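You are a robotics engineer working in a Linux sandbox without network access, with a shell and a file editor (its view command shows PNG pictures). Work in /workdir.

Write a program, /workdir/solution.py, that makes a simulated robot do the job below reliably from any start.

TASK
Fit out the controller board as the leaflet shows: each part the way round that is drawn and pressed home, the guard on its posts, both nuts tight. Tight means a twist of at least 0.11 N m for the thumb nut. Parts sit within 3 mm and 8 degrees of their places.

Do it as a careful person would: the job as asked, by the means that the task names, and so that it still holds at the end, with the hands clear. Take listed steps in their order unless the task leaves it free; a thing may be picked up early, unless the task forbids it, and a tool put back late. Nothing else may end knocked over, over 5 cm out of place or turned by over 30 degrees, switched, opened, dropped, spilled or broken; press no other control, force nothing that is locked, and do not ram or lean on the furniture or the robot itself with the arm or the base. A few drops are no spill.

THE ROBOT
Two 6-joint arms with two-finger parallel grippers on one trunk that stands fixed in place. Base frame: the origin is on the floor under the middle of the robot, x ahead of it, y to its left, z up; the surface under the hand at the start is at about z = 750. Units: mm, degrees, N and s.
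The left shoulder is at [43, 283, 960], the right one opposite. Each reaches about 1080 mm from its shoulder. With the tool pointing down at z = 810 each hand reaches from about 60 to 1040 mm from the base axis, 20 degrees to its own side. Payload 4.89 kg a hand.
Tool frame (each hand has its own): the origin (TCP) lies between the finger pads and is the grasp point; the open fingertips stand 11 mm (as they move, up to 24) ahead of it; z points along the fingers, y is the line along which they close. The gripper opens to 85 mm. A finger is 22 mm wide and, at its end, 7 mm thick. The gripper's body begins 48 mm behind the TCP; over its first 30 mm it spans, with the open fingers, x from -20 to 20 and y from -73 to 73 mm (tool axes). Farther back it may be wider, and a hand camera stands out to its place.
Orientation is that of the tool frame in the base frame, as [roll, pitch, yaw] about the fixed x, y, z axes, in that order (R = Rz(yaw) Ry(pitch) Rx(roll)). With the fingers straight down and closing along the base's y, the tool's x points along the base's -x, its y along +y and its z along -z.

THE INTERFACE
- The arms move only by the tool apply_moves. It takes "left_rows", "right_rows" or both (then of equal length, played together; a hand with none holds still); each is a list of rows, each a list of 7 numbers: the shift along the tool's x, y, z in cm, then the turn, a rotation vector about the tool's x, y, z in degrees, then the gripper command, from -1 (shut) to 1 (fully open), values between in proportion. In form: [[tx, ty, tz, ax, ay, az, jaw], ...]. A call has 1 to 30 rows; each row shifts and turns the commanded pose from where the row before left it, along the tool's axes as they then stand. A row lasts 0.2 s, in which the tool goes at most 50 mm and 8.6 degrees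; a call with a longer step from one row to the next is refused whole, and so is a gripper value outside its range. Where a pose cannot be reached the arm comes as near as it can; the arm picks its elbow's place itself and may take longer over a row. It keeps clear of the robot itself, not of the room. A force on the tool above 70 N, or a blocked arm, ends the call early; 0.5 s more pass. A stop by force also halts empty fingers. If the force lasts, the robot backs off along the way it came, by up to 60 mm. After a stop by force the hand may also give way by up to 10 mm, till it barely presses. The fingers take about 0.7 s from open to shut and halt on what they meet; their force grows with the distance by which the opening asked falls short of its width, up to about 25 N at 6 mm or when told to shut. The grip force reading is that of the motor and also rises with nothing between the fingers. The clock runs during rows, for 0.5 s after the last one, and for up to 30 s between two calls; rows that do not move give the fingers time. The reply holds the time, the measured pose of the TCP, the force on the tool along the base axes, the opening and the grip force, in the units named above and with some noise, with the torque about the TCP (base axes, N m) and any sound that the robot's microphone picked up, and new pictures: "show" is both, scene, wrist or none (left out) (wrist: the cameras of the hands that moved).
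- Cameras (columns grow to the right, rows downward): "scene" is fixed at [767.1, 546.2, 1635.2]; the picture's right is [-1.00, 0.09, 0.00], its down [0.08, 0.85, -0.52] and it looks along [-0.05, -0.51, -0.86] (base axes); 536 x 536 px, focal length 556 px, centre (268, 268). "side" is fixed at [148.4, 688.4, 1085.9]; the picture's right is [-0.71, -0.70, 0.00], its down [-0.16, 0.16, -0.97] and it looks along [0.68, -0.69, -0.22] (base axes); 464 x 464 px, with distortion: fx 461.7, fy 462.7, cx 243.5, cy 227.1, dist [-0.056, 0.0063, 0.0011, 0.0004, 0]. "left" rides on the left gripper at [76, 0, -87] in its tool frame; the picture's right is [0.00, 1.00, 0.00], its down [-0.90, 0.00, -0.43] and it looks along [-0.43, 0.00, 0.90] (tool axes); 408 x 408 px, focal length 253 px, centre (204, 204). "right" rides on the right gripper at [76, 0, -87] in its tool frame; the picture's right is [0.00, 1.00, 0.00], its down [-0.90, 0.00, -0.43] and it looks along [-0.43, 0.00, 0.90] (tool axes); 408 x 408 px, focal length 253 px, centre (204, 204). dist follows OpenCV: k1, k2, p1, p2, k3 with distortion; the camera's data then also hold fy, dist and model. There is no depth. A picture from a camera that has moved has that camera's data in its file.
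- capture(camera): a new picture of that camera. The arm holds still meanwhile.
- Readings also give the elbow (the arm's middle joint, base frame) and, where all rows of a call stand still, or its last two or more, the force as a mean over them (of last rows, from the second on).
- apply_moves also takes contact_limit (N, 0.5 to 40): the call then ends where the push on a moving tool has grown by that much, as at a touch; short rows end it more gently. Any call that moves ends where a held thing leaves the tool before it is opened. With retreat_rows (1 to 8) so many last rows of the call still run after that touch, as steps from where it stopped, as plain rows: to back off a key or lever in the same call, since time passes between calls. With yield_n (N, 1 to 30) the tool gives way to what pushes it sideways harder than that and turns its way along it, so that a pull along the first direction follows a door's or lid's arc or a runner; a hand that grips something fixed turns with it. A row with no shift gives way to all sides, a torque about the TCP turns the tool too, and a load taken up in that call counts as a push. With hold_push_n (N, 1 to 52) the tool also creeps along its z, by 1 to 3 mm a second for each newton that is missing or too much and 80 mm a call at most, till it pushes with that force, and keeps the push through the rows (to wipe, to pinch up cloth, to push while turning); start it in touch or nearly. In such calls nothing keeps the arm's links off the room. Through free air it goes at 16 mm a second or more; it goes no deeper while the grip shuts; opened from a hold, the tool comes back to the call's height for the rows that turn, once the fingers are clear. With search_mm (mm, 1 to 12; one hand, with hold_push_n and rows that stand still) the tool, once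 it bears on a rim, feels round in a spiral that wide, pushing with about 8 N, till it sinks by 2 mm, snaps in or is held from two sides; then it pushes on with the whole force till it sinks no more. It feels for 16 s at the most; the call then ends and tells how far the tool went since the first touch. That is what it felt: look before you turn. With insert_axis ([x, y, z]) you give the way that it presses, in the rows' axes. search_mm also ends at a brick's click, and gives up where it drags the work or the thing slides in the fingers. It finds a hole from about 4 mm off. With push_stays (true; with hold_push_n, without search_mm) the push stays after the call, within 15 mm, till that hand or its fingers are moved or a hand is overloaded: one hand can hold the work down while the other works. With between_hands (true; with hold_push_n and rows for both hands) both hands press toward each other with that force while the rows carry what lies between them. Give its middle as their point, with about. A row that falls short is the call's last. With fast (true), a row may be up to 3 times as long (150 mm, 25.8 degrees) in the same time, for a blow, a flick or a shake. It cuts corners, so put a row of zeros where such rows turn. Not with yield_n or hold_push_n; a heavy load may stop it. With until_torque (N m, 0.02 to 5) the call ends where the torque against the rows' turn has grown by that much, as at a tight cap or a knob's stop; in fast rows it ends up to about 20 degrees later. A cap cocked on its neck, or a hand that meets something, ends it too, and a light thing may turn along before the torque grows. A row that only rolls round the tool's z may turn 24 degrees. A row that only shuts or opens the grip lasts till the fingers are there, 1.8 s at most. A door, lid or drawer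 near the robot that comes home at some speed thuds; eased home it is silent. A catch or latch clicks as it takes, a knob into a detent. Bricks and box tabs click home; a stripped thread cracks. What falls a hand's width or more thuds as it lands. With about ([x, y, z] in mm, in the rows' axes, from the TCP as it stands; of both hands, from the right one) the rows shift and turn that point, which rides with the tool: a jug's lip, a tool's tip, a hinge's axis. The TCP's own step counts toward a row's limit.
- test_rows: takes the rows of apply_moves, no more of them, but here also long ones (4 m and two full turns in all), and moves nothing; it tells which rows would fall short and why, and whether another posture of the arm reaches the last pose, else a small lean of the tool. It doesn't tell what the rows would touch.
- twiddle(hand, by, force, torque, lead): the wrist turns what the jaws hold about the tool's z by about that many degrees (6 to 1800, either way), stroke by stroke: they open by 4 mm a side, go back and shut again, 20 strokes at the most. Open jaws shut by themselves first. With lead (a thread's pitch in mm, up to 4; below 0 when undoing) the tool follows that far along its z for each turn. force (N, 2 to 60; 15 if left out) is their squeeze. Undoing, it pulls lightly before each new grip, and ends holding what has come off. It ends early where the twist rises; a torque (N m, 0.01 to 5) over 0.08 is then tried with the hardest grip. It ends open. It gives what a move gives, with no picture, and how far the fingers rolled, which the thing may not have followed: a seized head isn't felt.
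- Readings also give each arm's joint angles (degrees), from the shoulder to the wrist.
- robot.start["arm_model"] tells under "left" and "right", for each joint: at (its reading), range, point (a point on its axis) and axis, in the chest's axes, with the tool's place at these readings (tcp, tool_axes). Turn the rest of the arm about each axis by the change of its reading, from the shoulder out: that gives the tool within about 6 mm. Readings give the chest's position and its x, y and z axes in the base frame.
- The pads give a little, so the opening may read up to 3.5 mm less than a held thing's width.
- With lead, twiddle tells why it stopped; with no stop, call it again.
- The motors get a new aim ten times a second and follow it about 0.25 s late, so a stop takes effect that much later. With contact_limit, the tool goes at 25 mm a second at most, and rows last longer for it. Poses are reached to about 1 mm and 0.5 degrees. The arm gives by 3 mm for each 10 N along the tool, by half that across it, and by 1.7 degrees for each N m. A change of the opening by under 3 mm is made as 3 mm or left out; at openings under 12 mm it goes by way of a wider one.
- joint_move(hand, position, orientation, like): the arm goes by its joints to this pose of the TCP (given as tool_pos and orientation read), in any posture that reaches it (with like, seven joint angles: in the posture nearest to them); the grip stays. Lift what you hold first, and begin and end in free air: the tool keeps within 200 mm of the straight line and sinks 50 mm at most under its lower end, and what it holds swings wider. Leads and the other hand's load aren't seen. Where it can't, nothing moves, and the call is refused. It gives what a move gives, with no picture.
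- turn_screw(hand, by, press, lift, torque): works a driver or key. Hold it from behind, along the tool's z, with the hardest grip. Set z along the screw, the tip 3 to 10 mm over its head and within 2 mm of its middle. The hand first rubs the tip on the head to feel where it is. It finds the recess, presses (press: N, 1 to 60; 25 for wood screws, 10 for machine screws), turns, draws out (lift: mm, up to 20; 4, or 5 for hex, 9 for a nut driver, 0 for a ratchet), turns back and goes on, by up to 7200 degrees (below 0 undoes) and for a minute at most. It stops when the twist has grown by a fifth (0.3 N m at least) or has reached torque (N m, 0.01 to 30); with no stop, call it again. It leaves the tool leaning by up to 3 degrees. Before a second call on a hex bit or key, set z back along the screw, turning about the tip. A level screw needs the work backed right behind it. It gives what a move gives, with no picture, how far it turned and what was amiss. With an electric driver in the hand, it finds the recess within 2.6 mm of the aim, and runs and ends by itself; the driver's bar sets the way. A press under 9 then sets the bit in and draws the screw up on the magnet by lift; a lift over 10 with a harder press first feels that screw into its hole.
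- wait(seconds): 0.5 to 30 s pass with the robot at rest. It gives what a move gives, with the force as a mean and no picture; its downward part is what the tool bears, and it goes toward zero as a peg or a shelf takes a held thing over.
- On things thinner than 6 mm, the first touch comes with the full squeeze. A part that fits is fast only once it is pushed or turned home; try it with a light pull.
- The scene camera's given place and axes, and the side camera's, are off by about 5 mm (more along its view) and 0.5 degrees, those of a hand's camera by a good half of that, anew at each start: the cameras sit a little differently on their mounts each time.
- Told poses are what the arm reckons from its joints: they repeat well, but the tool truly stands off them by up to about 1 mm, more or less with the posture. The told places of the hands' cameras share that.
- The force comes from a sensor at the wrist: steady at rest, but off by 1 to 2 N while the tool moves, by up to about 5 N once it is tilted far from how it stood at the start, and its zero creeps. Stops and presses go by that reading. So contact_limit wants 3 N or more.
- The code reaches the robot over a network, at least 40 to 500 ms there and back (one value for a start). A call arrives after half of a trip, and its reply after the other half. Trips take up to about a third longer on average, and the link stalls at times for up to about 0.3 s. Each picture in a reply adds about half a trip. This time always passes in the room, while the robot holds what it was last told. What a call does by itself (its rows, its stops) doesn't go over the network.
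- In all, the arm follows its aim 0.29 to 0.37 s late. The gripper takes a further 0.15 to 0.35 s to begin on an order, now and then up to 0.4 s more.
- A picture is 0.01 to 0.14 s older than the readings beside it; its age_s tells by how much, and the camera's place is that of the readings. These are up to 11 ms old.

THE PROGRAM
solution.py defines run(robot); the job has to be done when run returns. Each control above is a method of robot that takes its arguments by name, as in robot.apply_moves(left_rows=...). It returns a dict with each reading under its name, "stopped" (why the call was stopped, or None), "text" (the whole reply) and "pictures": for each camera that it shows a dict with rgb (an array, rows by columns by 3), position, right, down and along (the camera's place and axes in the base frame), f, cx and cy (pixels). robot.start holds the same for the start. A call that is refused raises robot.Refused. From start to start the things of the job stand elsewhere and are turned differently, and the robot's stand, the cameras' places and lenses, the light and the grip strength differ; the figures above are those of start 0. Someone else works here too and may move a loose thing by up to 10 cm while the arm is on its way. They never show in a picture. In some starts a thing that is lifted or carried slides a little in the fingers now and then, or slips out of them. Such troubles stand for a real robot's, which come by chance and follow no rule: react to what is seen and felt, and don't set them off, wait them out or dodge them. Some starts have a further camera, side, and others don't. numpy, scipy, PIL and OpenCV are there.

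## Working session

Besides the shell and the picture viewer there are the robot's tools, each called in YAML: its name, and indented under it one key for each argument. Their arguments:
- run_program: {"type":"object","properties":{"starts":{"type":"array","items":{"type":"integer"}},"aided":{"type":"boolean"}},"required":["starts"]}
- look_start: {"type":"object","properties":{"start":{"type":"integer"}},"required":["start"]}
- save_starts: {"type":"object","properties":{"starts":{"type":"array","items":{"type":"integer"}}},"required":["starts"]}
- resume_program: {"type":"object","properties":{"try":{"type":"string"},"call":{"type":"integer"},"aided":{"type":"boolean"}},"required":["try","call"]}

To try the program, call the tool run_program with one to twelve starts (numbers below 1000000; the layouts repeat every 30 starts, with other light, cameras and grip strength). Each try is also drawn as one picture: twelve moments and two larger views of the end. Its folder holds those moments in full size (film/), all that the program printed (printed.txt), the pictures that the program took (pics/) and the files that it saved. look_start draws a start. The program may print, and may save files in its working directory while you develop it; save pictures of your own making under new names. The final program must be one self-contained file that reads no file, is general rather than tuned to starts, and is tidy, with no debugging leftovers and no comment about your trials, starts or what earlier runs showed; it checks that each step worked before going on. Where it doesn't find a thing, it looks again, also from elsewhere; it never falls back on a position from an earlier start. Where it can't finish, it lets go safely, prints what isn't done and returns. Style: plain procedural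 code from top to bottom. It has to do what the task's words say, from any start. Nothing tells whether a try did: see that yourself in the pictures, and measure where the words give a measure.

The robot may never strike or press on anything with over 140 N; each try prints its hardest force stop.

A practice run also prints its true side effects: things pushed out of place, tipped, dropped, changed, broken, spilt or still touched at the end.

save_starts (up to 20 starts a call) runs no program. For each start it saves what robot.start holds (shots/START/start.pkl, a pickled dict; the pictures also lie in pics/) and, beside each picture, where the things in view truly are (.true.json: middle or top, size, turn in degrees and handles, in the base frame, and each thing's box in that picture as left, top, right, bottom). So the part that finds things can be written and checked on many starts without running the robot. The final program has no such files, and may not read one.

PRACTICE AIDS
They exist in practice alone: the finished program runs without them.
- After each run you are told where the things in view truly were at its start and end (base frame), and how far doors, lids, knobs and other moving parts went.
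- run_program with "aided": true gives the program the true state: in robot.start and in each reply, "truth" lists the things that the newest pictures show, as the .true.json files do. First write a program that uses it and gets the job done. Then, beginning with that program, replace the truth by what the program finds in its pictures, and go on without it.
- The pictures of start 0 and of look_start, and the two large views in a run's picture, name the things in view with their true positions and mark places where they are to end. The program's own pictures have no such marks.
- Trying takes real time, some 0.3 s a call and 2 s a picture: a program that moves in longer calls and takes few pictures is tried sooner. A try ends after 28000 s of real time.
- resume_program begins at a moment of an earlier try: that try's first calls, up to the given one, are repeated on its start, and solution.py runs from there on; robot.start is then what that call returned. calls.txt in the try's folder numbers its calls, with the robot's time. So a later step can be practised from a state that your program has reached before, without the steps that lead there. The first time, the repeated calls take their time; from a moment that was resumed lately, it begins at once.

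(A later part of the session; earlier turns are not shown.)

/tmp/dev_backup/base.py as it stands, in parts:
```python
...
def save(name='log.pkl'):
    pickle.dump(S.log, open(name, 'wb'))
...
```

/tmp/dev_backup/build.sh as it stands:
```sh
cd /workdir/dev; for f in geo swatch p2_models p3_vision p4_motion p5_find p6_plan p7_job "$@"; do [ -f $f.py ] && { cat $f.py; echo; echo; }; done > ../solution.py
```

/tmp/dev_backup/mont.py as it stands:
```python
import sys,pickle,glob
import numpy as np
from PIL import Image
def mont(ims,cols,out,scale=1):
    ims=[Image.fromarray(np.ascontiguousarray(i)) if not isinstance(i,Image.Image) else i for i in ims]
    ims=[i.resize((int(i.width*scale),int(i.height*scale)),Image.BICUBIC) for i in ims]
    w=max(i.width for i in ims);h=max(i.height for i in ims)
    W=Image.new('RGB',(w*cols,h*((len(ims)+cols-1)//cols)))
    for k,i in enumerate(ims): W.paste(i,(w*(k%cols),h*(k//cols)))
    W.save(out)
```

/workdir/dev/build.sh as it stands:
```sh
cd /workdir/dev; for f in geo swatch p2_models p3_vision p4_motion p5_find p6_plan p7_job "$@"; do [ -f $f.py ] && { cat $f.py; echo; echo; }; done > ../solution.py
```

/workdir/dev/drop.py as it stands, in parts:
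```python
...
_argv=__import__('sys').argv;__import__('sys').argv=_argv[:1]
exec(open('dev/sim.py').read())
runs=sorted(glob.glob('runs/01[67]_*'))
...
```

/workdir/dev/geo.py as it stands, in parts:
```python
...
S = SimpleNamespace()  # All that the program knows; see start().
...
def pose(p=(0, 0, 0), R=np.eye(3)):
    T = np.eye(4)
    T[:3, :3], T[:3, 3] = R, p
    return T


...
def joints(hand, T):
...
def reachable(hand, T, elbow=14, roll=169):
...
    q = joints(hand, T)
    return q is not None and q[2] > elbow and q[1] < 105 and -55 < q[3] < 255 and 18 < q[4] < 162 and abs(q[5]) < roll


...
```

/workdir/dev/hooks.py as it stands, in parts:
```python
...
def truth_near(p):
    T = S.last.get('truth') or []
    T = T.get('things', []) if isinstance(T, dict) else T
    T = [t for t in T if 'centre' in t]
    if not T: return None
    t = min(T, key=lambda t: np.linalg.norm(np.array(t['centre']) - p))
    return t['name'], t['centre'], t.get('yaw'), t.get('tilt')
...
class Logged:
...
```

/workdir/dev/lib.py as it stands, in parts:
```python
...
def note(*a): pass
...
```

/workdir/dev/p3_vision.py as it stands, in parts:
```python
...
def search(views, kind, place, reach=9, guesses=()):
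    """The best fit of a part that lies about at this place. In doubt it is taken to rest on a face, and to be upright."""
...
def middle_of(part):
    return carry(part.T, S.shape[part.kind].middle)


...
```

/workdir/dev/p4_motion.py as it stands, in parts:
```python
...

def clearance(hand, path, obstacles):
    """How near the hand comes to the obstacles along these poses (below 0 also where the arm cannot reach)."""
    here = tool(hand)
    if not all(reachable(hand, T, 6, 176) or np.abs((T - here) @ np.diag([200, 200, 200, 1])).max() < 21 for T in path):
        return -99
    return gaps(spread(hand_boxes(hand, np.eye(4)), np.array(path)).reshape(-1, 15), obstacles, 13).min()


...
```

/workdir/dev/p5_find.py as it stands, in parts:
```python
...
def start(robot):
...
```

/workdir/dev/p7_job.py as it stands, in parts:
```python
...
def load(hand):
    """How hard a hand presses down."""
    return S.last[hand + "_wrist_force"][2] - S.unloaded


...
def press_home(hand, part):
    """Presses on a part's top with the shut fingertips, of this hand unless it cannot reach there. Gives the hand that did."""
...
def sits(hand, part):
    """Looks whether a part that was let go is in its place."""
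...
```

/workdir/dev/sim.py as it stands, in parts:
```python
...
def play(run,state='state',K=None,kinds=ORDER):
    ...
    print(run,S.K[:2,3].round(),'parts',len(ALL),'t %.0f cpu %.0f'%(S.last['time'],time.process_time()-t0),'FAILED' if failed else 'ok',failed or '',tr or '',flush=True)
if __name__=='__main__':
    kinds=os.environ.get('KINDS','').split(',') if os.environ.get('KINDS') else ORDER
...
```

```bash
cd /workdir; grep -n -B12 -A14 "IN display" runs/017_start72/log.txt | cut -c1-170; for r in runs/018_* runs/017_*; do grep -E " IN " $r/log.txt; done | python3 -c "
import sys,re,collections
d=collections.defaultdict(list)
for l in sys.stdin:
    m=re.search(r'IN (.*?) \[(.*)\]',l); d[m[1]].append(round(float(m[2].split()[2]),1))
for k in d: print(k,sorted(d[k]))
"; for r in runs/018_* runs/017_*; do grep -E "SEATED" $r/log.txt; done | python3 -c "
import sys,re,collections
d=collections.defaultdict(collections.Counter)
for l in sys.stdin:
    m=re.search(r\"SEATED (.*?) \('(.*?)', \[(.*?)\], (.*?), (.*?)\)\",l)
    if m: d[m[1]][(m[3].split()[2],m[5])]+=1
for k in d: print(k,sorted(d[k].items()))
"
```

```text
45-  404.1    bear 6.2:3 5.1:5 4.9:9 3.2:15 -0.0:10* -0.1:18* -0.1:21*
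46-  408.4 IN driver [ 0.04  0.42 -0.14]
47-  414.5 glance driver [-0.03  0.2  -0.01] 0.0 score 0.84 0.31
48-  414.5 SEATED driver ('driver module', [727.0, 138.0, 782.0], -90.0, 0) wanted [726.84 137.93 780.62]
49-  414.5 ===== display call 139
50-  426.5 inspect display left [646.65 377.91 760.68] moved [-0.53 -0.41 -0.43] 2.9 tilt 3.6 score 0.85 0.2 ('display module', [646.0, 378.0, 761.0], 170.0, 0)
51-  426.5 plan display left 27.8 10 [ 0.  0. -1.] [ 0.    0.   -0.97] 18.8
52-  434.6 glance display [0.06 0.   0.03] 0.0 score 0.89 0.21
53-  444.2 shut 28.5 27.8 33.7 [1.2, -0.4, 0.1]
54-  451.2 glance display [-0.25 -0.06 -0.18] 0.5 score 0.65 0.21
55-  453.7 homed (0, 0) [-0.08  0.    8.42] [ 0.21 -0.01 -0.08] 20.0
56-  462.3    bear 6.2:3 4.3:5 3.1:10 1.7:13 1.7:18 1.6:22
57:  465.3 IN display [ 0.12 -0.6   1.62]
58-  477.8       >> apply_moves heard: snap
59-  486.4    bear 3.7:2 3.4:9 1.1:8* 0.9:15* 0.8:22* 0.7:28* 0.6:30* 0.6:35*
60-  486.4 pressed 0.6 0 [-7.4, 5.6, 35.3]
61-  495.1 glance display [-0.21 -0.1  -0.11] 0.1 score 0.51 0.18
62-  495.1 SEATED display ('display module', [681.0, 162.0, 777.0], -90.0, 0) wanted [681.43 162.71 776.18]
63-  495.1 ===== processor call 176
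64-  503.4 inspect processor left [587.1  270.   758.44] moved [-0.23  0.16 -0.  ] 0.7 tilt 7.5 score 1.15 0.28 ('processor module', [587.0, 270.0, 759.0], 158.0, 7)
65-  503.4 plan processor left 19.0 10 [ 0. -0. -1.] [ 0.   -0.   -0.49] 19.3
66-  512.4 glance processor [-0.26  0.32 -0.13] 0.0 score 1.15 0.27
67-  523.9 shut 18.9 19.0 34.7 [0.8, -0.2, 0.2]
68-  531.3 glance processor [0.34 0.1  0.25] 0.0 score 0.82 0.24
69-  534.0 homed (0, 0) [-0.03  0.38  8.06] [-0.06 -0.2   0.09] 20.0
70-  541.3    bear 6.0:3 4.9:7 3.8:10 1.8:11 1.3:19
71-  544.2 IN processor [ 0.07 -0.12  1.26]
driver [-2.4, -1.6, -1.6, -1.1, -1.0, -1.0, -1.0, -0.8, -0.7, -0.7, -0.6, -0.6, -0.5, -0.5, -0.5, -0.4, -0.4, -0.4, -0.4, -0.4, -0.4, -0.4, -0.3, -0.3, -0.3, -0.3, -0.3, -0.3, -0.3, -0.3, -0.3, -0.3, -0.2, -0.2, -0.2, -0.2, -0.2, -0.2, -0.2, -0.2, -0.2, -0.2, -0.1, -0.1, -0.1, -0.1, -0.1, -0.0, -0.0, 0.0, 0.0, -0.0, 0.0, -0.0, 0.1, 0.1, 0.1, 0.1, 0.1, 0.2, 0.3, 0.3, 0.5, 0.5, 0.6, 0.7, 0.8, 1.1, 1.2, 1.2, 1.4, 2.4]
display [-0.5, -0.4, -0.2, -0.2, -0.2, -0.1, -0.1, 0.0, 0.0, 0.0, 0.1, 0.1, 0.1, 0.1, 0.1, 0.2, 0.3, 0.3, 0.4, 0.7, 1.2, 1.2, 1.3, 1.6]
processor [-0.3, -0.2, -0.1, -0.0, 0.1, 0.2, 0.2, 0.2, 0.2, 0.2, 0.4, 0.4, 0.7, 0.8, 0.9, 0.9, 1.1, 1.1, 1.1, 1.2, 1.3, 1.5, 2.0, 3.0]
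plug [-3.3, -2.7, -1.8, -1.3, -0.9, -0.9, -0.7, -0.6, -0.6, -0.6, -0.6, -0.5, -0.5, -0.5, -0.5, -0.5, -0.4, -0.4, -0.4, -0.4, -0.3, -0.3, -0.3, -0.3, -0.3, -0.3, -0.2, -0.2, -0.2, -0.2, -0.2, -0.2, -0.2, -0.1, -0.1, -0.1, -0.1, -0.1, -0.1, -0.1, -0.1, -0.0, -0.0, 0.0, -0.0, 0.0, -0.0, 0.1, 0.1, 0.1, 0.1, 0.1, 0.2, 0.2, 0.3, 0.3, 0.3, 0.3, 0.3, 0.3, 0.3, 0.4, 0.4, 0.4, 0.4, 0.6, 0.6, 0.7, 0.8, 0.8, 3.1]
red fuse [-1.2, -0.8, -0.8, -0.7, -0.6, -0.6, -0.5, -0.5, -0.5, -0.4, -0.2, -0.1, -0.1, 0.0, -0.0, 0.0, 0.1, 0.4, 0.5, 0.8, 0.9, 1.2, 2.3]
blue fuse [-1.9, -1.6, -1.2, -1.1, -1.0, -0.7, -0.7, -0.6, -0.6, -0.6, -0.6, -0.5, -0.5, -0.5, -0.5, -0.4, -0.4, -0.4, -0.4, -0.3, 0.1, 0.1, 0.5, 0.7]
relay [-1.1, -1.1, -0.9, -0.8, -0.8, -0.7, -0.6, -0.6, -0.5, -0.5, -0.4, -0.4, -0.4, -0.4, -0.4, -0.3, -0.3, -0.3, -0.3, -0.3, -0.3, -0.3, -0.2, -0.2, -0.2, -0.2, -0.2, -0.1, -0.0, 0.0, 0.0, 0.0, 0.0, -0.0, 0.1, 0.1, 0.1, 0.1, 0.1, 0.1, 0.1, 0.2, 0.2, 0.4, 0.5, 0.7, 0.9, 4.3]
knob [-4.0, -1.9, -1.5, -1.2, -1.2, -0.9, -0.9, -0.9, -0.9, -0.8, -0.8, -0.8, -0.6, -0.6, -0.5, -0.5, -0.4, -0.4, -0.3, -0.3, -0.3, -0.3, -0.2, -0.1]
guard [-0.1, -0.1, -0.0, 0.0, 0.0, 0.0, 0.1, 0.1, 0.1, 0.1, 0.1, 0.2, 0.2, 0.2, 0.3, 0.4, 0.5, 0.5, 0.6, 0.6, 0.6, 0.8, 0.8, 0.9]
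nut [3.4, 3.5, 3.8, 3.8, 3.9, 3.9, 4.0, 4.0, 4.1, 4.1, 4.1, 4.1, 4.2, 4.2, 4.3, 4.3, 4.3, 4.3, 4.3, 4.3, 4.3, 4.3, 4.4, 4.4, 4.4, 4.4, 4.4, 4.5, 4.5, 4.5, 4.5, 4.5, 4.5, 4.6, 4.6, 4.7, 4.7, 4.7, 4.8, 4.8, 4.8, 4.9, 4.9, 4.9, 4.9, 5.0, 5.1, 5.3]
driver [(('781.0', '0'), 21), (('782.0', '0'), 26), (('782.0', '1'), 20), (('782.0', '2'), 3), (('782.0', '4'), 2)]
display [(('777.0', '0'), 15), (('777.0', '1'), 1), (('778.0', '1'), 2), (('778.0', '2'), 4), (('778.0', '3'), 1), (('779.0', '0'), 1)]
processor [(('777.0', '0'), 16), (('777.0', '1'), 2), (('777.0', '2'), 1), (('778.0', '0'), 3), (('778.0', '1'), 1), (('778.0', '2'), 1)]
plug [(('780.0', '0'), 52), (('780.0', '1'), 1), (('781.0', '0'), 5), (('781.0', '1'), 12), (('781.0', '2'), 1)]
red fuse [(('779.0', '0'), 19), (('779.0', '1'), 3), (('779.0', '3'), 1)]
blue fuse [(('779.0', '0'), 22), (('779.0', '1'), 2)]
relay [(('785.0', '0'), 14), (('786.0', '0'), 19), (('786.0', '1'), 13), (('786.0', '2'), 2)]
knob [(('784.0', '0'), 24)]
guard [(('800.0', '0'), 24)]
nut [(('808.0', '0'), 46)]
```

```bash
cd /workdir; grep -n -E "=====|SETBACK|plan|take|STAGING|put down" runs/018_start86/log.txt | sed -n '1,200p' | cut -c1-170 | awk '/blue fuse call/,/relay call/' | head -60; grep -n -E "SETBACK" runs/018_start93/log.txt runs/018_start88/log.txt | cut -c1-200
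```

```text
207: 1053.5 ===== blue fuse call 370
209: 1065.1 plan blue fuse right 19.0 10 [ 0. -1.  0.] [ 0.   -1.74 -5.95] 12.5
212: 1103.4 SETBACK blue fuse the blue fuse cannot be seen in the hand
213: 1119.4 put down [ 881.5  -169.36  757.12] [ 0.33 -0.11 -0.28]
215: 1136.2 plan blue fuse right 19.0 10 [ 0. -1.  0.] [ 0.   -1.74 -5.95] 13.0
218: 1175.1 SETBACK blue fuse the blue fuse cannot be seen in the hand
219: 1190.1 put down [ 881.64 -169.66  757.01] [-0.18 -0.4   0.1 ]
221: 1206.5 plan blue fuse right 19.0 6.5 [ 0. -1.  0.] [ 0.   -1.74 -5.95] 13.4
225: 1264.9 SETBACK blue fuse the blue fuse cannot be seen in the hand
226: 1278.1 put down [ 881.84 -169.59  757.  ] [ 0.09  0.17 -0.01]
230: 1323.1 STAGING blue fuse right True 21.0 10 12.1
233: 1376.8 put down [ 881.54 -169.64  757.21] [0.51 0.24 0.42]
235: 1392.4 plan blue fuse right 19.0 10 [ 0. -1.  0.] [ 0.   -1.74 -5.95] 12.6
238: 1427.5 SETBACK blue fuse the blue fuse cannot be seen in the hand
239: 1439.8 put down [ 881.54 -169.77  757.22] [-0.04  0.2  -0.12]
243: 1499.7 plan blue fuse right 19.0 10 [ 0. -1.  0.] [ 0.   -1.74 -5.95] 12.8
246: 1536.2 SETBACK blue fuse the blue fuse cannot be seen in the hand
247: 1548.3 put down [ 881.39 -169.49  757.07] [ 0.66 -0.34 -0.49]
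249: 1564.2 plan blue fuse right 19.0 10 [ 0. -1.  0.] [ 0.   -1.74 -5.95] 12.8
252: 1598.2 SETBACK blue fuse the blue fuse cannot be seen in the hand
253: 1609.6 put down [ 881.73 -169.53  757.08] [-0.23 -0.02 -0.68]
255: 1625.7 plan blue fuse right 19.0 10 [ 0. -1.  0.] [ 0.   -1.74 -5.95] 12.6
258: 1660.6 SETBACK blue fuse the blue fuse cannot be seen in the hand
259: 1672.9 put down [ 881.61 -169.62  757.41] [-0.51 -0.46 -0.42]
263: 1717.8 plan blue fuse right 19.0 6.5 [ 0. -1.  0.] [ 0.   -1.74 -5.95] 13.4
266: 1754.5 SETBACK blue fuse the blue fuse cannot be seen in the hand
267: 1769.5 put down [ 881.66 -169.65  757.28] [-0.03 -0.33 -0.14]
269: 1785.5 plan blue fuse right 19.0 10 [ 0. -1.  0.] [ 0.   -0.74 -5.95] 15.2
272: 1822.7 SETBACK blue fuse the blue fuse cannot be seen in the hand
273: 1836.4 put down [ 881.64 -169.84  757.2 ] [ 0.22  0.21 -1.15]
277: 1889.8 plan blue fuse right 19.0 10 [ 0. -1.  0.] [ 0.   -1.74 -5.95] 12.4
280: 1927.0 SETBACK blue fuse the blue fuse cannot be seen in the hand
281: 1943.5 put down [ 871.83 -179.51  756.97] [ 0.07 -0.81 -0.13]
283: 1959.1 plan blue fuse right 19.0 10 [ 0. -1.  0.] [ 0.   -1.74 -5.95] 12.9
287: 2001.0 take 5.5 [ 0.  0. -1.] [-0.    0.    6.98] 6.5
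305: 2077.5 ===== relay call 647
runs/018_start93/log.txt:31:  265.7 SETBACK driver the driver is not where it was
runs/018_start93/log.txt:37:  309.0 SETBACK driver the left hand was stopped: stopped in row 7 (left hand): the held thing left the tool; the commanded pose is now the measured one
runs/018_start93/log.txt:60:  441.9 SETBACK driver the driver is not where it was
runs/018_start93/log.txt:108:  746.1 SETBACK processor the fingers did not get hold of the processor
runs/018_start93/log.txt:234: 1527.7 SETBACK blue fuse the right hand was stopped: stopped in row 12 (right hand): the held thing left the tool; the commanded pose is now the measured one
runs/018_start88/log.txt:219: 1071.6 SETBACK blue fuse the blue fuse is not where it was
```

```bash
cd /workdir; cat dev/r_test.py; cat dev/lib.py; ls runs/018_start75 runs/018_start86; sed -n 165,178p runs/018_start75/calls.txt | cut -c1-150; cat dev/final.py
```

```text
def run(robot):
    try:
        start(robot); S.error=np.zeros(3)
        locate_kit()
        S.tag='cal'
        for hand in HANDS[::-1]:
            rest(OTHER[hand]); calibrate_hand(hand); note(hand,S.K[:3,3],np.degrees(rotvec(S.K[:3,:3])),(inv(S.told_mount)@S.mount[hand])[:3,3])
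        S.tag='survey'; survey(); note('surveyed')
        for p in S.parts: note(p.kind,middle_of(p),round(p.score,2),round(p.share,2))
        save_state()
        for kind in ["driver","display","processor","plug","red fuse","relay","knob","guard","nut"]:
            C=[p for p in S.parts if p.kind==kind and not p.fitted]
            C=[(best_plan(p),p) for p in C]
            if not C: continue
            part=min(C,key=lambda c:c[0].cost if c[0] else 99)[1]
            note('=====',kind)
            try: fit_part(part)
            except Setback as e:
                note('SETBACK',e)
                if any(p is not None for p in S.held.values()): break
    except Exception: note(traceback.format_exc()); print(traceback.format_exc()[-300:])
import os,sys,json,glob,time,pickle
for _f in ('geo','swatch','p2_models','p3_vision','p4_motion','p5_find','p6_plan','p7_job'):
    if os.path.exists(f'dev/{_f}.py'): exec(compile(open(f'dev/{_f}.py').read(),f'dev/{_f}.py','exec'))
sys.path.insert(0,'dev')
from mont import *
np.set_printoptions(precision=2,suppress=True,linewidth=200)
prepare()
NAME={'driver module':'driver','display module':'display','processor module':'processor','terminal plug':'plug','speed knob':'knob','thumb nut':'nut','driver guard':'guard','relay':'relay','red fuse':'red fuse','blue fuse':'blue fuse'}
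def note(*a): pass
def records(run):
    out=[]
    with open(f'runs/{run}/views.pkl','rb') as f:
        while True:
            try: out.append(pickle.load(f))
            except EOFError: return out
def view_of(r,mount=None,gain=None):
    v=make_view(dict(rgb=cv2.imdecode(r['png'],-1),f=r['f']),r['tools'][r['hand']]@(r['mount'] if mount is None else mount),r.get('gain',1) if gain is None else gain);v.tool=r['tools'][r['hand']];v.n=r['n']
    return paint(v,[(fingers(r['widths'][h]),r['tools'][h]) for h in HANDS])
def load_state(run,name='state'):
    d=pickle.load(open(f'runs/{run}/{name}.pkl','rb'));vars(S).update(d)
    if 'leaflet_pose' not in d: S.leaflet_pose=find_leaflet([view_of(r) for r in [r for r in records(run) if r['tag']=='survey'][:10]])
def crop(v,c,half=24,out=240,gam=.75,fits=()):
    d=depth_of(v,np.array(c,float));uv=project(v,np.array(c,float));r=half*v.f/d
    A=np.array([[2*r/out,0,uv[0]-r],[0,2*r/out,uv[1]-r]])
    im=cv2.warpAffine(v.rgb,A,(out,out),flags=cv2.INTER_CUBIC|cv2.WARP_INVERSE_MAP)
    im=(255*(im/255.)**gam).astype('u1')
    for shape,T in fits:
        e=outline(v,shape,T)
        for u,w in (project(v,carry(T,e.points))-A[:,2])/A[0,0]: cv2.circle(im,(int(round(u)),int(round(w))),1,(255,0,255),-1)
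    return im
runs/018_start75:
at108.pkl
at14.pkl
at148.pkl
at172.pkl
at197.pkl
at248.pkl
at284.pkl
at328.pkl
at370.pkl
at415.pkl
at485.pkl
at547.pkl
at574.pkl
at599.pkl
at625.pkl
at64.pkl
calls.txt
end.pkl
film
film.png
fits.pkl
later.pkl
log.txt
moves.txt
pics
printed.txt
solution.py
state.pkl
truth.pkl
views.pkl

runs/018_start86:
at103.pkl
at14.pkl
at141.pkl
at167.pkl
at207.pkl
at245.pkl
at283.pkl
at325.pkl
at370.pkl
at647.pkl
at66.pkl
at690.pkl
at731.pkl
at757.pkl
at784.pkl
at813.pkl
calls.txt
end.pkl
film
film.png
fits.pkl
later.pkl
log.txt
moves.txt
pics
printed.txt
solution.py
state.pkl
truth.pkl
views.pkl
165 483.9 s apply_moves
166 485.1 s apply_moves
167 486.3 s apply_moves
168 487.5 s apply_moves
169 488.7 s apply_moves
170 490.1 s apply_moves
171 492.4 s apply_moves
172 493.8 s apply_moves
173 498.1 s apply_moves
174 499.9 s apply_moves
175 501.4 s apply_moves
176 511.2 s apply_moves
177 514.7 s apply_moves
178 516.7 s apply_moves
"""Builds the final solution.py: the pieces without their logging lines."""
import re
HEAD='''"""Fits out the controller board as the leaflet shows.

The hands' cameras are calibrated on the board, and the parts are found by fitting models of them to the pictures.
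Part by part, in the leaflet's order, the program looks from close by, plans a grip, picks the part up and, where it
has to be stood upright, passes it to the other hand. It lowers the part into its place until that is felt or heard,
presses it home or screws it tight, and looks at the result. After a setback it looks again and tries anew.
"""
'''
out=[]
for f in 'geo swatch p2_models p3_vision p4_motion p5_find p6_plan p7_job p8_run'.split():
    lines=[l.rstrip() for l in open(f'/workdir/dev/{f}.py').read().strip().split('\n')]
    out.append('\n'.join(l for l in lines if not re.match(r'\s*((note|remember|save_state)\(|S\.tag =|if .*: note\()',l)))
open('/workdir/solution.py','w').write(HEAD+'\n\n\n'.join(out)+'\n')
```

```bash
cd /workdir; cat dev/geo.py
```

```text
import functools
import math
from types import SimpleNamespace

import cv2
import numpy as np
from scipy.spatial.transform import Rotation

HANDS = ("left", "right")
SIDE = {"left": 1, "right": -1}
OTHER = {"left": "right", "right": "left"}
EX, EY, EZ = np.eye(3)
DOWN = np.diag([-1.0, 1.0, -1.0])
ARM_BASE = np.array([60.0, 420.0, 960.0])
HALF_TURN = np.diag([-1.0, -1.0, 1.0, 1.0])
S = SimpleNamespace()  # All that the program knows; see start().


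# ---------- Poses (4 x 4, mm), boxes and the arm's reach


def changed(record, **changes):
    """A copy of a record with some fields replaced."""
    return SimpleNamespace(**{**vars(record), **changes})


def unit(v):
    v = np.asarray(v, float)
    return v / math.sqrt(v @ v)


def cross(a, b):
    return np.array([a[1] * b[2] - a[2] * b[1], a[2] * b[0] - a[0] * b[2], a[0] * b[1] - a[1] * b[0]])


def spin(vector):
    return cv2.Rodrigues(np.asarray(vector, float))[0]


def turn(axis, degrees):
    return spin(unit(axis) * np.radians(degrees))


def rotvec(R):
    return Rotation.from_matrix(R).as_rotvec()


def angle(a, b):
    return np.degrees(np.arccos(np.clip(unit(a) @ unit(b), -1, 1)))


def axes(z, x):
    """The rotation with this z axis, and its x axis as near to x as can be."""
    z = unit(z)
    x = unit(x - z * (np.asarray(x) @ z))
    return np.array([x, cross(z, x), z]).T


def pose(p=(0, 0, 0), R=np.eye(3)):
    T = np.eye(4)
    T[:3, :3], T[:3, 3] = R, p
    return T


def inv(T):
    return pose(-T[:3, :3].T @ T[:3, 3], T[:3, :3].T)


def carry(T, points):
    """Points given in the frame T, in the frame that T is given in."""
    return np.asarray(points) @ T[:3, :3].T + T[:3, 3]


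def shifted(T, d):
    return pose(T[:3, 3] + d, T[:3, :3])


def joints(hand, T):
    """The six joint angles for a tool pose, elbow up, with the right arm mirrored onto the left one. None if there are none."""
    mirror = np.array([1.0, SIDE[hand], 1.0])
    z, x = T[:3, 2] * mirror, T[:3, 0] * mirror
    wrist = T[:3, 3] * mirror - 242 * z - ARM_BASE
    radius = np.hypot(wrist[0], wrist[1])
    if radius < 250:
        return None
    yaw = np.arctan2(wrist[1], wrist[0]) + np.arcsin(134 / radius)
    out = np.array([np.cos(yaw), np.sin(yaw), 0])
    across = np.array([-out[1], out[0], 0])
    link = np.array([-z[2] * across[1], z[2] * across[0], z[0] * across[1] - z[1] * across[0]])
    sine = np.linalg.norm(link)
    if sine < 1e-3:
        return None
    link /= sine
    fore = wrist - 100 * link
    u, v = fore @ out, fore[2]
    bend = (u * u + v * v - 425**2 - 392**2) / (2 * 425 * 392)
    if abs(bend) >= 1 or v < -90:
        return None
    elbow = np.arccos(bend)
    shoulder = np.arctan2(u, v) - np.arctan2(392 * np.sin(elbow), 425 + 392 * bend)
    pitch = (np.degrees(shoulder + elbow - np.arctan2(-link[2], link @ out)) + 76) % 360 - 76
    roll = np.arctan2(cross(link, x) @ z, -link @ x)
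    q = np.degrees([-yaw, shoulder, elbow, 0, np.arctan2(sine, -z @ across), roll])
    q[3] = pitch
    return q


def reachable(hand, T, elbow=14, roll=169):
    """Whether a pose can be had with the elbow bent by so much at least and the wrist rolled by so much at most."""
    q = joints(hand, T)
    return q is not None and q[2] > elbow and q[1] < 105 and -55 < q[3] < 255 and 18 < q[4] < 162 and abs(q[5]) < roll


def lean_axis(hand, place):
    """The axis about which a tool at this place leans back towards its shoulder."""
    return unit(cross(place - ARM_BASE * (1, SIDE[hand], 1), EZ))


def tip(width):
    """How far the fingertips stand ahead of the TCP at an opening."""
    return np.sqrt(57.15**2 - (width / 2 - 5.5) ** 2) - 33.0


def blocks(spans, T=np.eye(4)):
    """Boxes given as (x0, x1, y0, y1, z0, z1) in the frame T, as rows of middle, half size and axes."""
    s = np.array(spans, float).reshape(-1, 3, 2)
    return np.hstack([carry(T, s.mean(2)), np.abs(s[:, :, 1] - s[:, :, 0]) / 2, np.tile(T[:3, :3].ravel(), (len(s), 1))])


def spread(boxes, poses):
    """The boxes, given in a frame, at each of these poses of the frame: poses x boxes x 15."""
    R, p = poses[:, None, :3, :3], poses[:, None, :3, 3]
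    middles = (R @ boxes[:, :3, None])[..., 0] + p
    turns = (R @ boxes[:, 6:].reshape(-1, 3, 3)).reshape(len(poses), -1, 9)
    return np.concatenate([middles, np.broadcast_to(boxes[:, 3:6], middles.shape), turns], 2)


def hand_spans(width, narrow=None):
    """The fingers, wrist and camera as spans in the tool frame, with the opening anywhere from narrow to width."""
    t, w = tip(width), width / 2
    n = w if narrow is None else narrow / 2
    lead = max(t, tip(2 * n))
    spans = []
    for s in (1, -1):
        spans += [(-11, 11, s * n, s * (w + 7), t - 37, lead), (-8, 8, s * (n + 6), s * (w + 13), t - 42, lead - 6),
                  (-19, 19, s * n, s * (w + 32), t - 58, lead - 37)]
    reach = min(w + 55, 76)
    return spans + [(-20, 20, -reach, reach, -100, max(t - 58, -48)), (-42, 42, -44, 44, -290, -100),
                    (38, 100, -24, 24, -128, -83), (-59, -35, -24, 24, -123, -83)]


def gaps(A, B, far=25.0):
    """Lower bounds of the distances between all boxes of A and all of B (below 0: they overlap)."""
    d = B[None, :, :3] - A[:, None, :3]
    RA, RB = A[:, 6:].reshape(-1, 3, 3), B[:, 6:].reshape(-1, 3, 3)
    ea, eb = np.einsum("nij,nj->ni", np.abs(RA), A[:, 3:6]), np.einsum("nij,nj->ni", np.abs(RB), B[:, 3:6])
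    out = (np.abs(d) - ea[:, None] - eb[None]).max(2)
    i, j = np.nonzero(out < far)
    if len(i):
        a, b = RA[i].transpose(0, 2, 1), RB[j].transpose(0, 2, 1)
        mixed = np.cross(a[:, :, None], b[:, None]).reshape(-1, 9, 3)
        size = np.linalg.norm(mixed, axis=2, keepdims=True)
        tests = np.concatenate([a, b, np.where(size > 1e-3, mixed / np.maximum(size, 1e-3), a[:, :1])], 1)
        reach = (np.abs(tests @ RA[i]) * A[i, None, 3:6]).sum(2) + (np.abs(tests @ RB[j]) * B[j, None, 3:6]).sum(2)
        out[i, j] = np.maximum(out[i, j], (np.abs(tests @ d[i, j][:, :, None])[:, :, 0] - reach).max(1))
    return out


def line(hand, A, B, step=45.0, swing=8.0):
    """Poses from A (left out) to B: straight, with the wrist rolling the way that its range allows."""
    qa, qb = joints(hand, A), joints(hand, B)
    tilt = angle(A[:3, 2], B[:3, 2])
    pivot = np.cross(A[:3, 2], B[:3, 2])
    pivot = unit(pivot) if tilt > 1e-3 else EZ
    twist = np.degrees(rotvec((turn(pivot, tilt) @ A[:3, :3]).T @ B[:3, :3])[2])
    if qa is not None and qb is not None:
        wanted = -SIDE[hand] * (qb[5] - qa[5])
        twist += 360 * round((wanted - twist) / 360)
    count = max(1, int(np.ceil(max(np.linalg.norm(B[:3, 3] - A[:3, 3]) / step, np.hypot(tilt, twist) / swing))))
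    return [pose(A[:3, 3] + (B[:3, 3] - A[:3, 3]) * f, turn(pivot, tilt * f) @ A[:3, :3] @ turn(EZ, twist * f))
            for f in np.arange(1, count + 1) / count]


def read_pose(reply, hand):
    return pose(reply[hand + "_tool_pos"], Rotation.from_euler("xyz", reply[hand + "_orientation"], degrees=True).as_matrix())
```

```bash
cd /workdir; cat > dev/r_test.py <<'EOF'
def run(robot):
    try:
        start(Logged(robot))
        vars(S).update(pickle.load(open('/workdir/runs/018_start75/at172.pkl','rb')))
        part=[p for p in S.parts if p.kind=='display'][0]
        h=press_home('left',part)
        note(sits(h,part), truth_near(middle_of(part)))
    except Exception: note(traceback.format_exc()); print(traceback.format_exc()[-300:])
EOF
bash dev/build.sh hooks r_test
```

```text
(no output)
```

resume_program:
  try: "018_start75"
  call: 172
  aided: true

```text
start 75: the program ran to its end; ended at 516 s after 15 calls; force stops 0; side effects: none; picture: runs/019_start75/film.png
truly, at the start (base frame, mm): driver guard middle [765.0, -325.0, 768.0], turned 0.0 degrees; processor module middle [656.0, 63.0, 761.0], turned -178.0 degrees; display module middle [853.0, 273.0, 759.0], turned 87.0 degrees; driver module middle [671.0, 219.0, 761.0], turned -89.0 degrees; driver module middle [638.0, 123.0, 758.0], turned -143.0 degrees; driver module middle [700.0, 181.0, 761.0], turned 64.0 degrees; terminal plug middle [661.0, 281.0, 758.0], turned 59.0 degrees; terminal plug middle [661.0, 173.0, 760.0], turned -90.0 degrees; terminal plug middle [711.0, 257.0, 760.0], turned -46.0 degrees; red fuse middle [768.0, -288.0, 757.0], turned 3.0 degrees; blue fuse middle [841.0, -378.0, 755.0], turned -84.0 degrees; relay middle [659.0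, -378.0, 761.0], turned 34.0 degrees; relay middle [783.0, -238.0, 762.0], turned 170.0 degrees; speed knob middle [654.0, -260.0, 762.0], turned -100.0 degrees; thumb nut middle [646.0, -2.0, 758.0], turned 36.0 degrees; thumb nut middle [672.0, -84.0, 760.0], turned -11.0 degrees
truly, at the end (base frame, mm): driver guard middle [766.0, -326.0, 768.0], turned 0.0 degrees; processor module middle [657.0, 62.0, 761.0], turned -178.0 degrees; display module middle [731.0, -39.0, 777.0], turned -90.0 degrees; driver module middle [777.0, -23.0, 781.0], turned -90.0 degrees; driver module middle [777.0, -63.0, 782.0], turned -90.0 degrees; driver module middle [777.0, 17.0, 782.0], turned -90.0 degrees; terminal plug middle [734.0, 336.0, 756.0], turned 24.0 degrees; terminal plug middle [662.0, 172.0, 760.0], turned -90.0 degrees; terminal plug middle [711.0, 257.0, 760.0], turned -46.0 degrees; red fuse middle [769.0, -288.0, 757.0], turned 5.0 degrees; blue fuse middle [841.0, -379.0, 755.0], turned -85.0 degrees; relay middle [659.0, -379.0, 761.0], turned 33.0 degrees; relay middle [784.0, -238.0, 762.0], turned 170.0 degrees; speed knob middle [655.0, -261.0, 762.0], turned -100.0 degrees; thumb nut middle [646.0, -1.0, 758.0], turned 38.0 degrees; thumb nut middle [673.0, -85.0, 760.0], turned -11.0 degrees
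```

```bash
cd /workdir; cat runs/019_start75/log.txt; cut -c1-220 runs/019_start75/moves.txt
```

```text
  500.3    bear 3.4:0
  501.5    bear 2.2:4
  502.7    bear 0.9:8
  503.9    bear 0.7:12
  505.2    bear 0.6:18
  506.4    bear 0.5:23
  507.6    bear 0.4:28
  508.8    bear 0.1:32
  508.8 pressed 0.08 0 [-7.7, 2.5, 30.9]
  516.3 glance display [2.89 1.83 1.47] 0.0 score 0.07 0.13
  516.3 False ('display module', [731.0, -39.0, 777.0], -90.0, 0)
1 497.1 cpu 0.0 apply_m left 5 {'show': 'wrist'} [731.9, -37.9, 819.6] [180.0, 0.2, 29.6] [-0.8, -0.3, -0.8] 0.0 
2 499.1 cpu 0.5 apply_m left 3  [731.5, -39.4, 814.3] [-180.0, -0.3, 30.1] [-0.5, -0.4, -1.1] 0.0 
3 500.3 cpu 0.0 apply_m left 2  [731.4, -39.3, 811.4] [-180.0, -0.3, 30.1] [-0.9, -0.4, -0.7] 0.0 
4 501.5 cpu 0.0 apply_m left 2  [731.5, -39.3, 810.2] [-180.0, -0.3, 30.1] [-1.8, -0.2, 2.9] 0.0 
5 502.7 cpu 0.0 apply_m left 2  [731.6, -39.5, 808.9] [-180.0, -0.3, 30.1] [-2.4, 0.5, 6.4] 0.0 
6 503.9 cpu 0.0 apply_m left 2  [731.6, -39.4, 808.7] [-180.0, -0.3, 30.1] [-3.9, 1.6, 10.6] 0.0 
7 505.2 cpu 0.0 apply_m left 2  [731.7, -39.5, 808.6] [179.9, -0.3, 30.1] [-5.4, 2.0, 16.4] 0.0 
8 506.4 cpu 0.0 apply_m left 2  [731.7, -39.4, 808.5] [179.7, -0.4, 30.1] [-5.1, 1.0, 21.7] 0.0 
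9 507.6 cpu 0.0 apply_m left 2  [731.7, -39.4, 808.4] [179.7, -0.4, 30.1] [-6.6, 1.6, 27.2] 0.0 
10 508.8 cpu 0.0 apply_m left 2  [731.9, -39.5, 808.1] [179.7, -0.4, 30.1] [-7.7, 2.5, 30.9] 0.0 
11 510.0 cpu 0.0 apply_m left 2  [731.9, -39.5, 808.4] [179.8, -0.3, 30.1] [-2.4, -0.9, 11.0] 0.0 
12 511.3 cpu 0.0 apply_m left 2  [731.9, -39.5, 808.5] [179.8, -0.3, 30.1] [-0.7, -1.7, 5.1] 0.0 
13 512.5 cpu 0.0 apply_m left 2  [732.0, -39.6, 808.6] [-180.0, -0.3, 30.1] [-1.2, -0.5, 2.1] 0.0 
14 514.7 cpu 0.0 apply_m left 7  [731.6, -39.3, 847.8] [-180.0, -0.3, 30.1] [-0.7, -0.4, -1.9] 0.0 
15 516.3 cpu 0.0 apply_m left 1 {'show': 'wrist'} [731.6, -39.3, 847.8] [-180.0, -0.3, 30.1] [-0.4, 0.0, -2.0] 45.4 
```

```bash
cd /workdir; export OMP_NUM_THREADS=1; cat > /tmp/t86.py <<'EOF'
import sys; sys.argv=['x']
exec(open('dev/sim.py').read().replace("if __name__=='__main__':","if 0:"))
_look=look
def look(hand,poses):
    if S.tag.startswith('present'):
        print('look',hand,[p is not None for p in poses])
        import inspect as I
        L=I.currentframe().f_back.f_locals
        T,B=L['T'],L['B']; print('T@B',(T@B)[:3,3],(T@B)[:3,2],(T@B)[:3,0],joints(hand,T@B))
        for x,y in ((-55, 45), (-55, -45), (10, 0)):
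            for back in range(15,100,24):
                U=T@B@pose([x,y,-back]); print(x,y,back,joints(hand,U),reachable(hand,U),round(clearance(hand,[U],L['obstacles']),1))
        raise SystemExit
    return _look(hand,poses)
VERB=1
play('018_start86','at370',None,['blue fuse'])
EOF
python /tmp/t86.py; grep -h "pressed" runs/01[4-8]_*/log.txt | awk '{print $3}' | sort -n | tr '\n' ' '
```

```text
     0 ===== blue fuse
     7 plan blue fuse right 19.0 10 [ 0. -1.  0.] [ 0.   -1.24 -5.95] 13.4
look left [False, False, True]
T@B [841.76 -90.58 829.12] [-0.18 -0.68 -0.71] [-0.97  0.26 -0.  ] [ 14.08  71.85  31.51 102.44  45.01  -1.3 ]
-55 45 15 None False -99
-55 45 39 None False -99
-55 45 63 None False -99
-55 45 87 None False -99
-55 -45 15 None False -99
-55 -45 39 None False -99
-55 -45 63 None False -99
-55 -45 87 None False -99
10 0 15 [ 13.37  68.49  36.62 103.48  45.02  -2.3 ] True 10.1
10 0 39 [ 12.26  67.01  36.77 101.04  45.07  -3.87] True 13.6
10 0 63 [11.14 65.72 36.55 98.42 45.13 -5.44] True 16.0
10 0 87 [10.03 64.61 35.95 95.61 45.22 -7.01] True 29.4
-3.67 -1.61 -1.32 -0.93 -0.64 -0.55 -0.43 -0.39 -0.36 -0.34 -0.26 -0.05 -0.02 driver 0.22 0.23 0.3 0.6 0.83 0.84 1.34 2.0 
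```

```bash
cd /workdir; ls runs/019_start75/pics; python - <<'EOF'
from PIL import Image
import glob
fs=sorted(glob.glob('runs/019_start75/pics/*.png'))[-2:]
print(fs)
ims=[Image.open(f).convert('RGB').resize((612,612)) for f in fs]
W=Image.new('RGB',(612*len(ims),612))
for i,m in enumerate(ims): W.paste(m,(612*i,0))
W.save('/tmp/a.png')
EOF
```

```text
208_left.json
208_left.png
209_left.json
209_left.png
223_left.json
223_left.png
['runs/019_start75/pics/209_left.png', 'runs/019_start75/pics/223_left.png']
```

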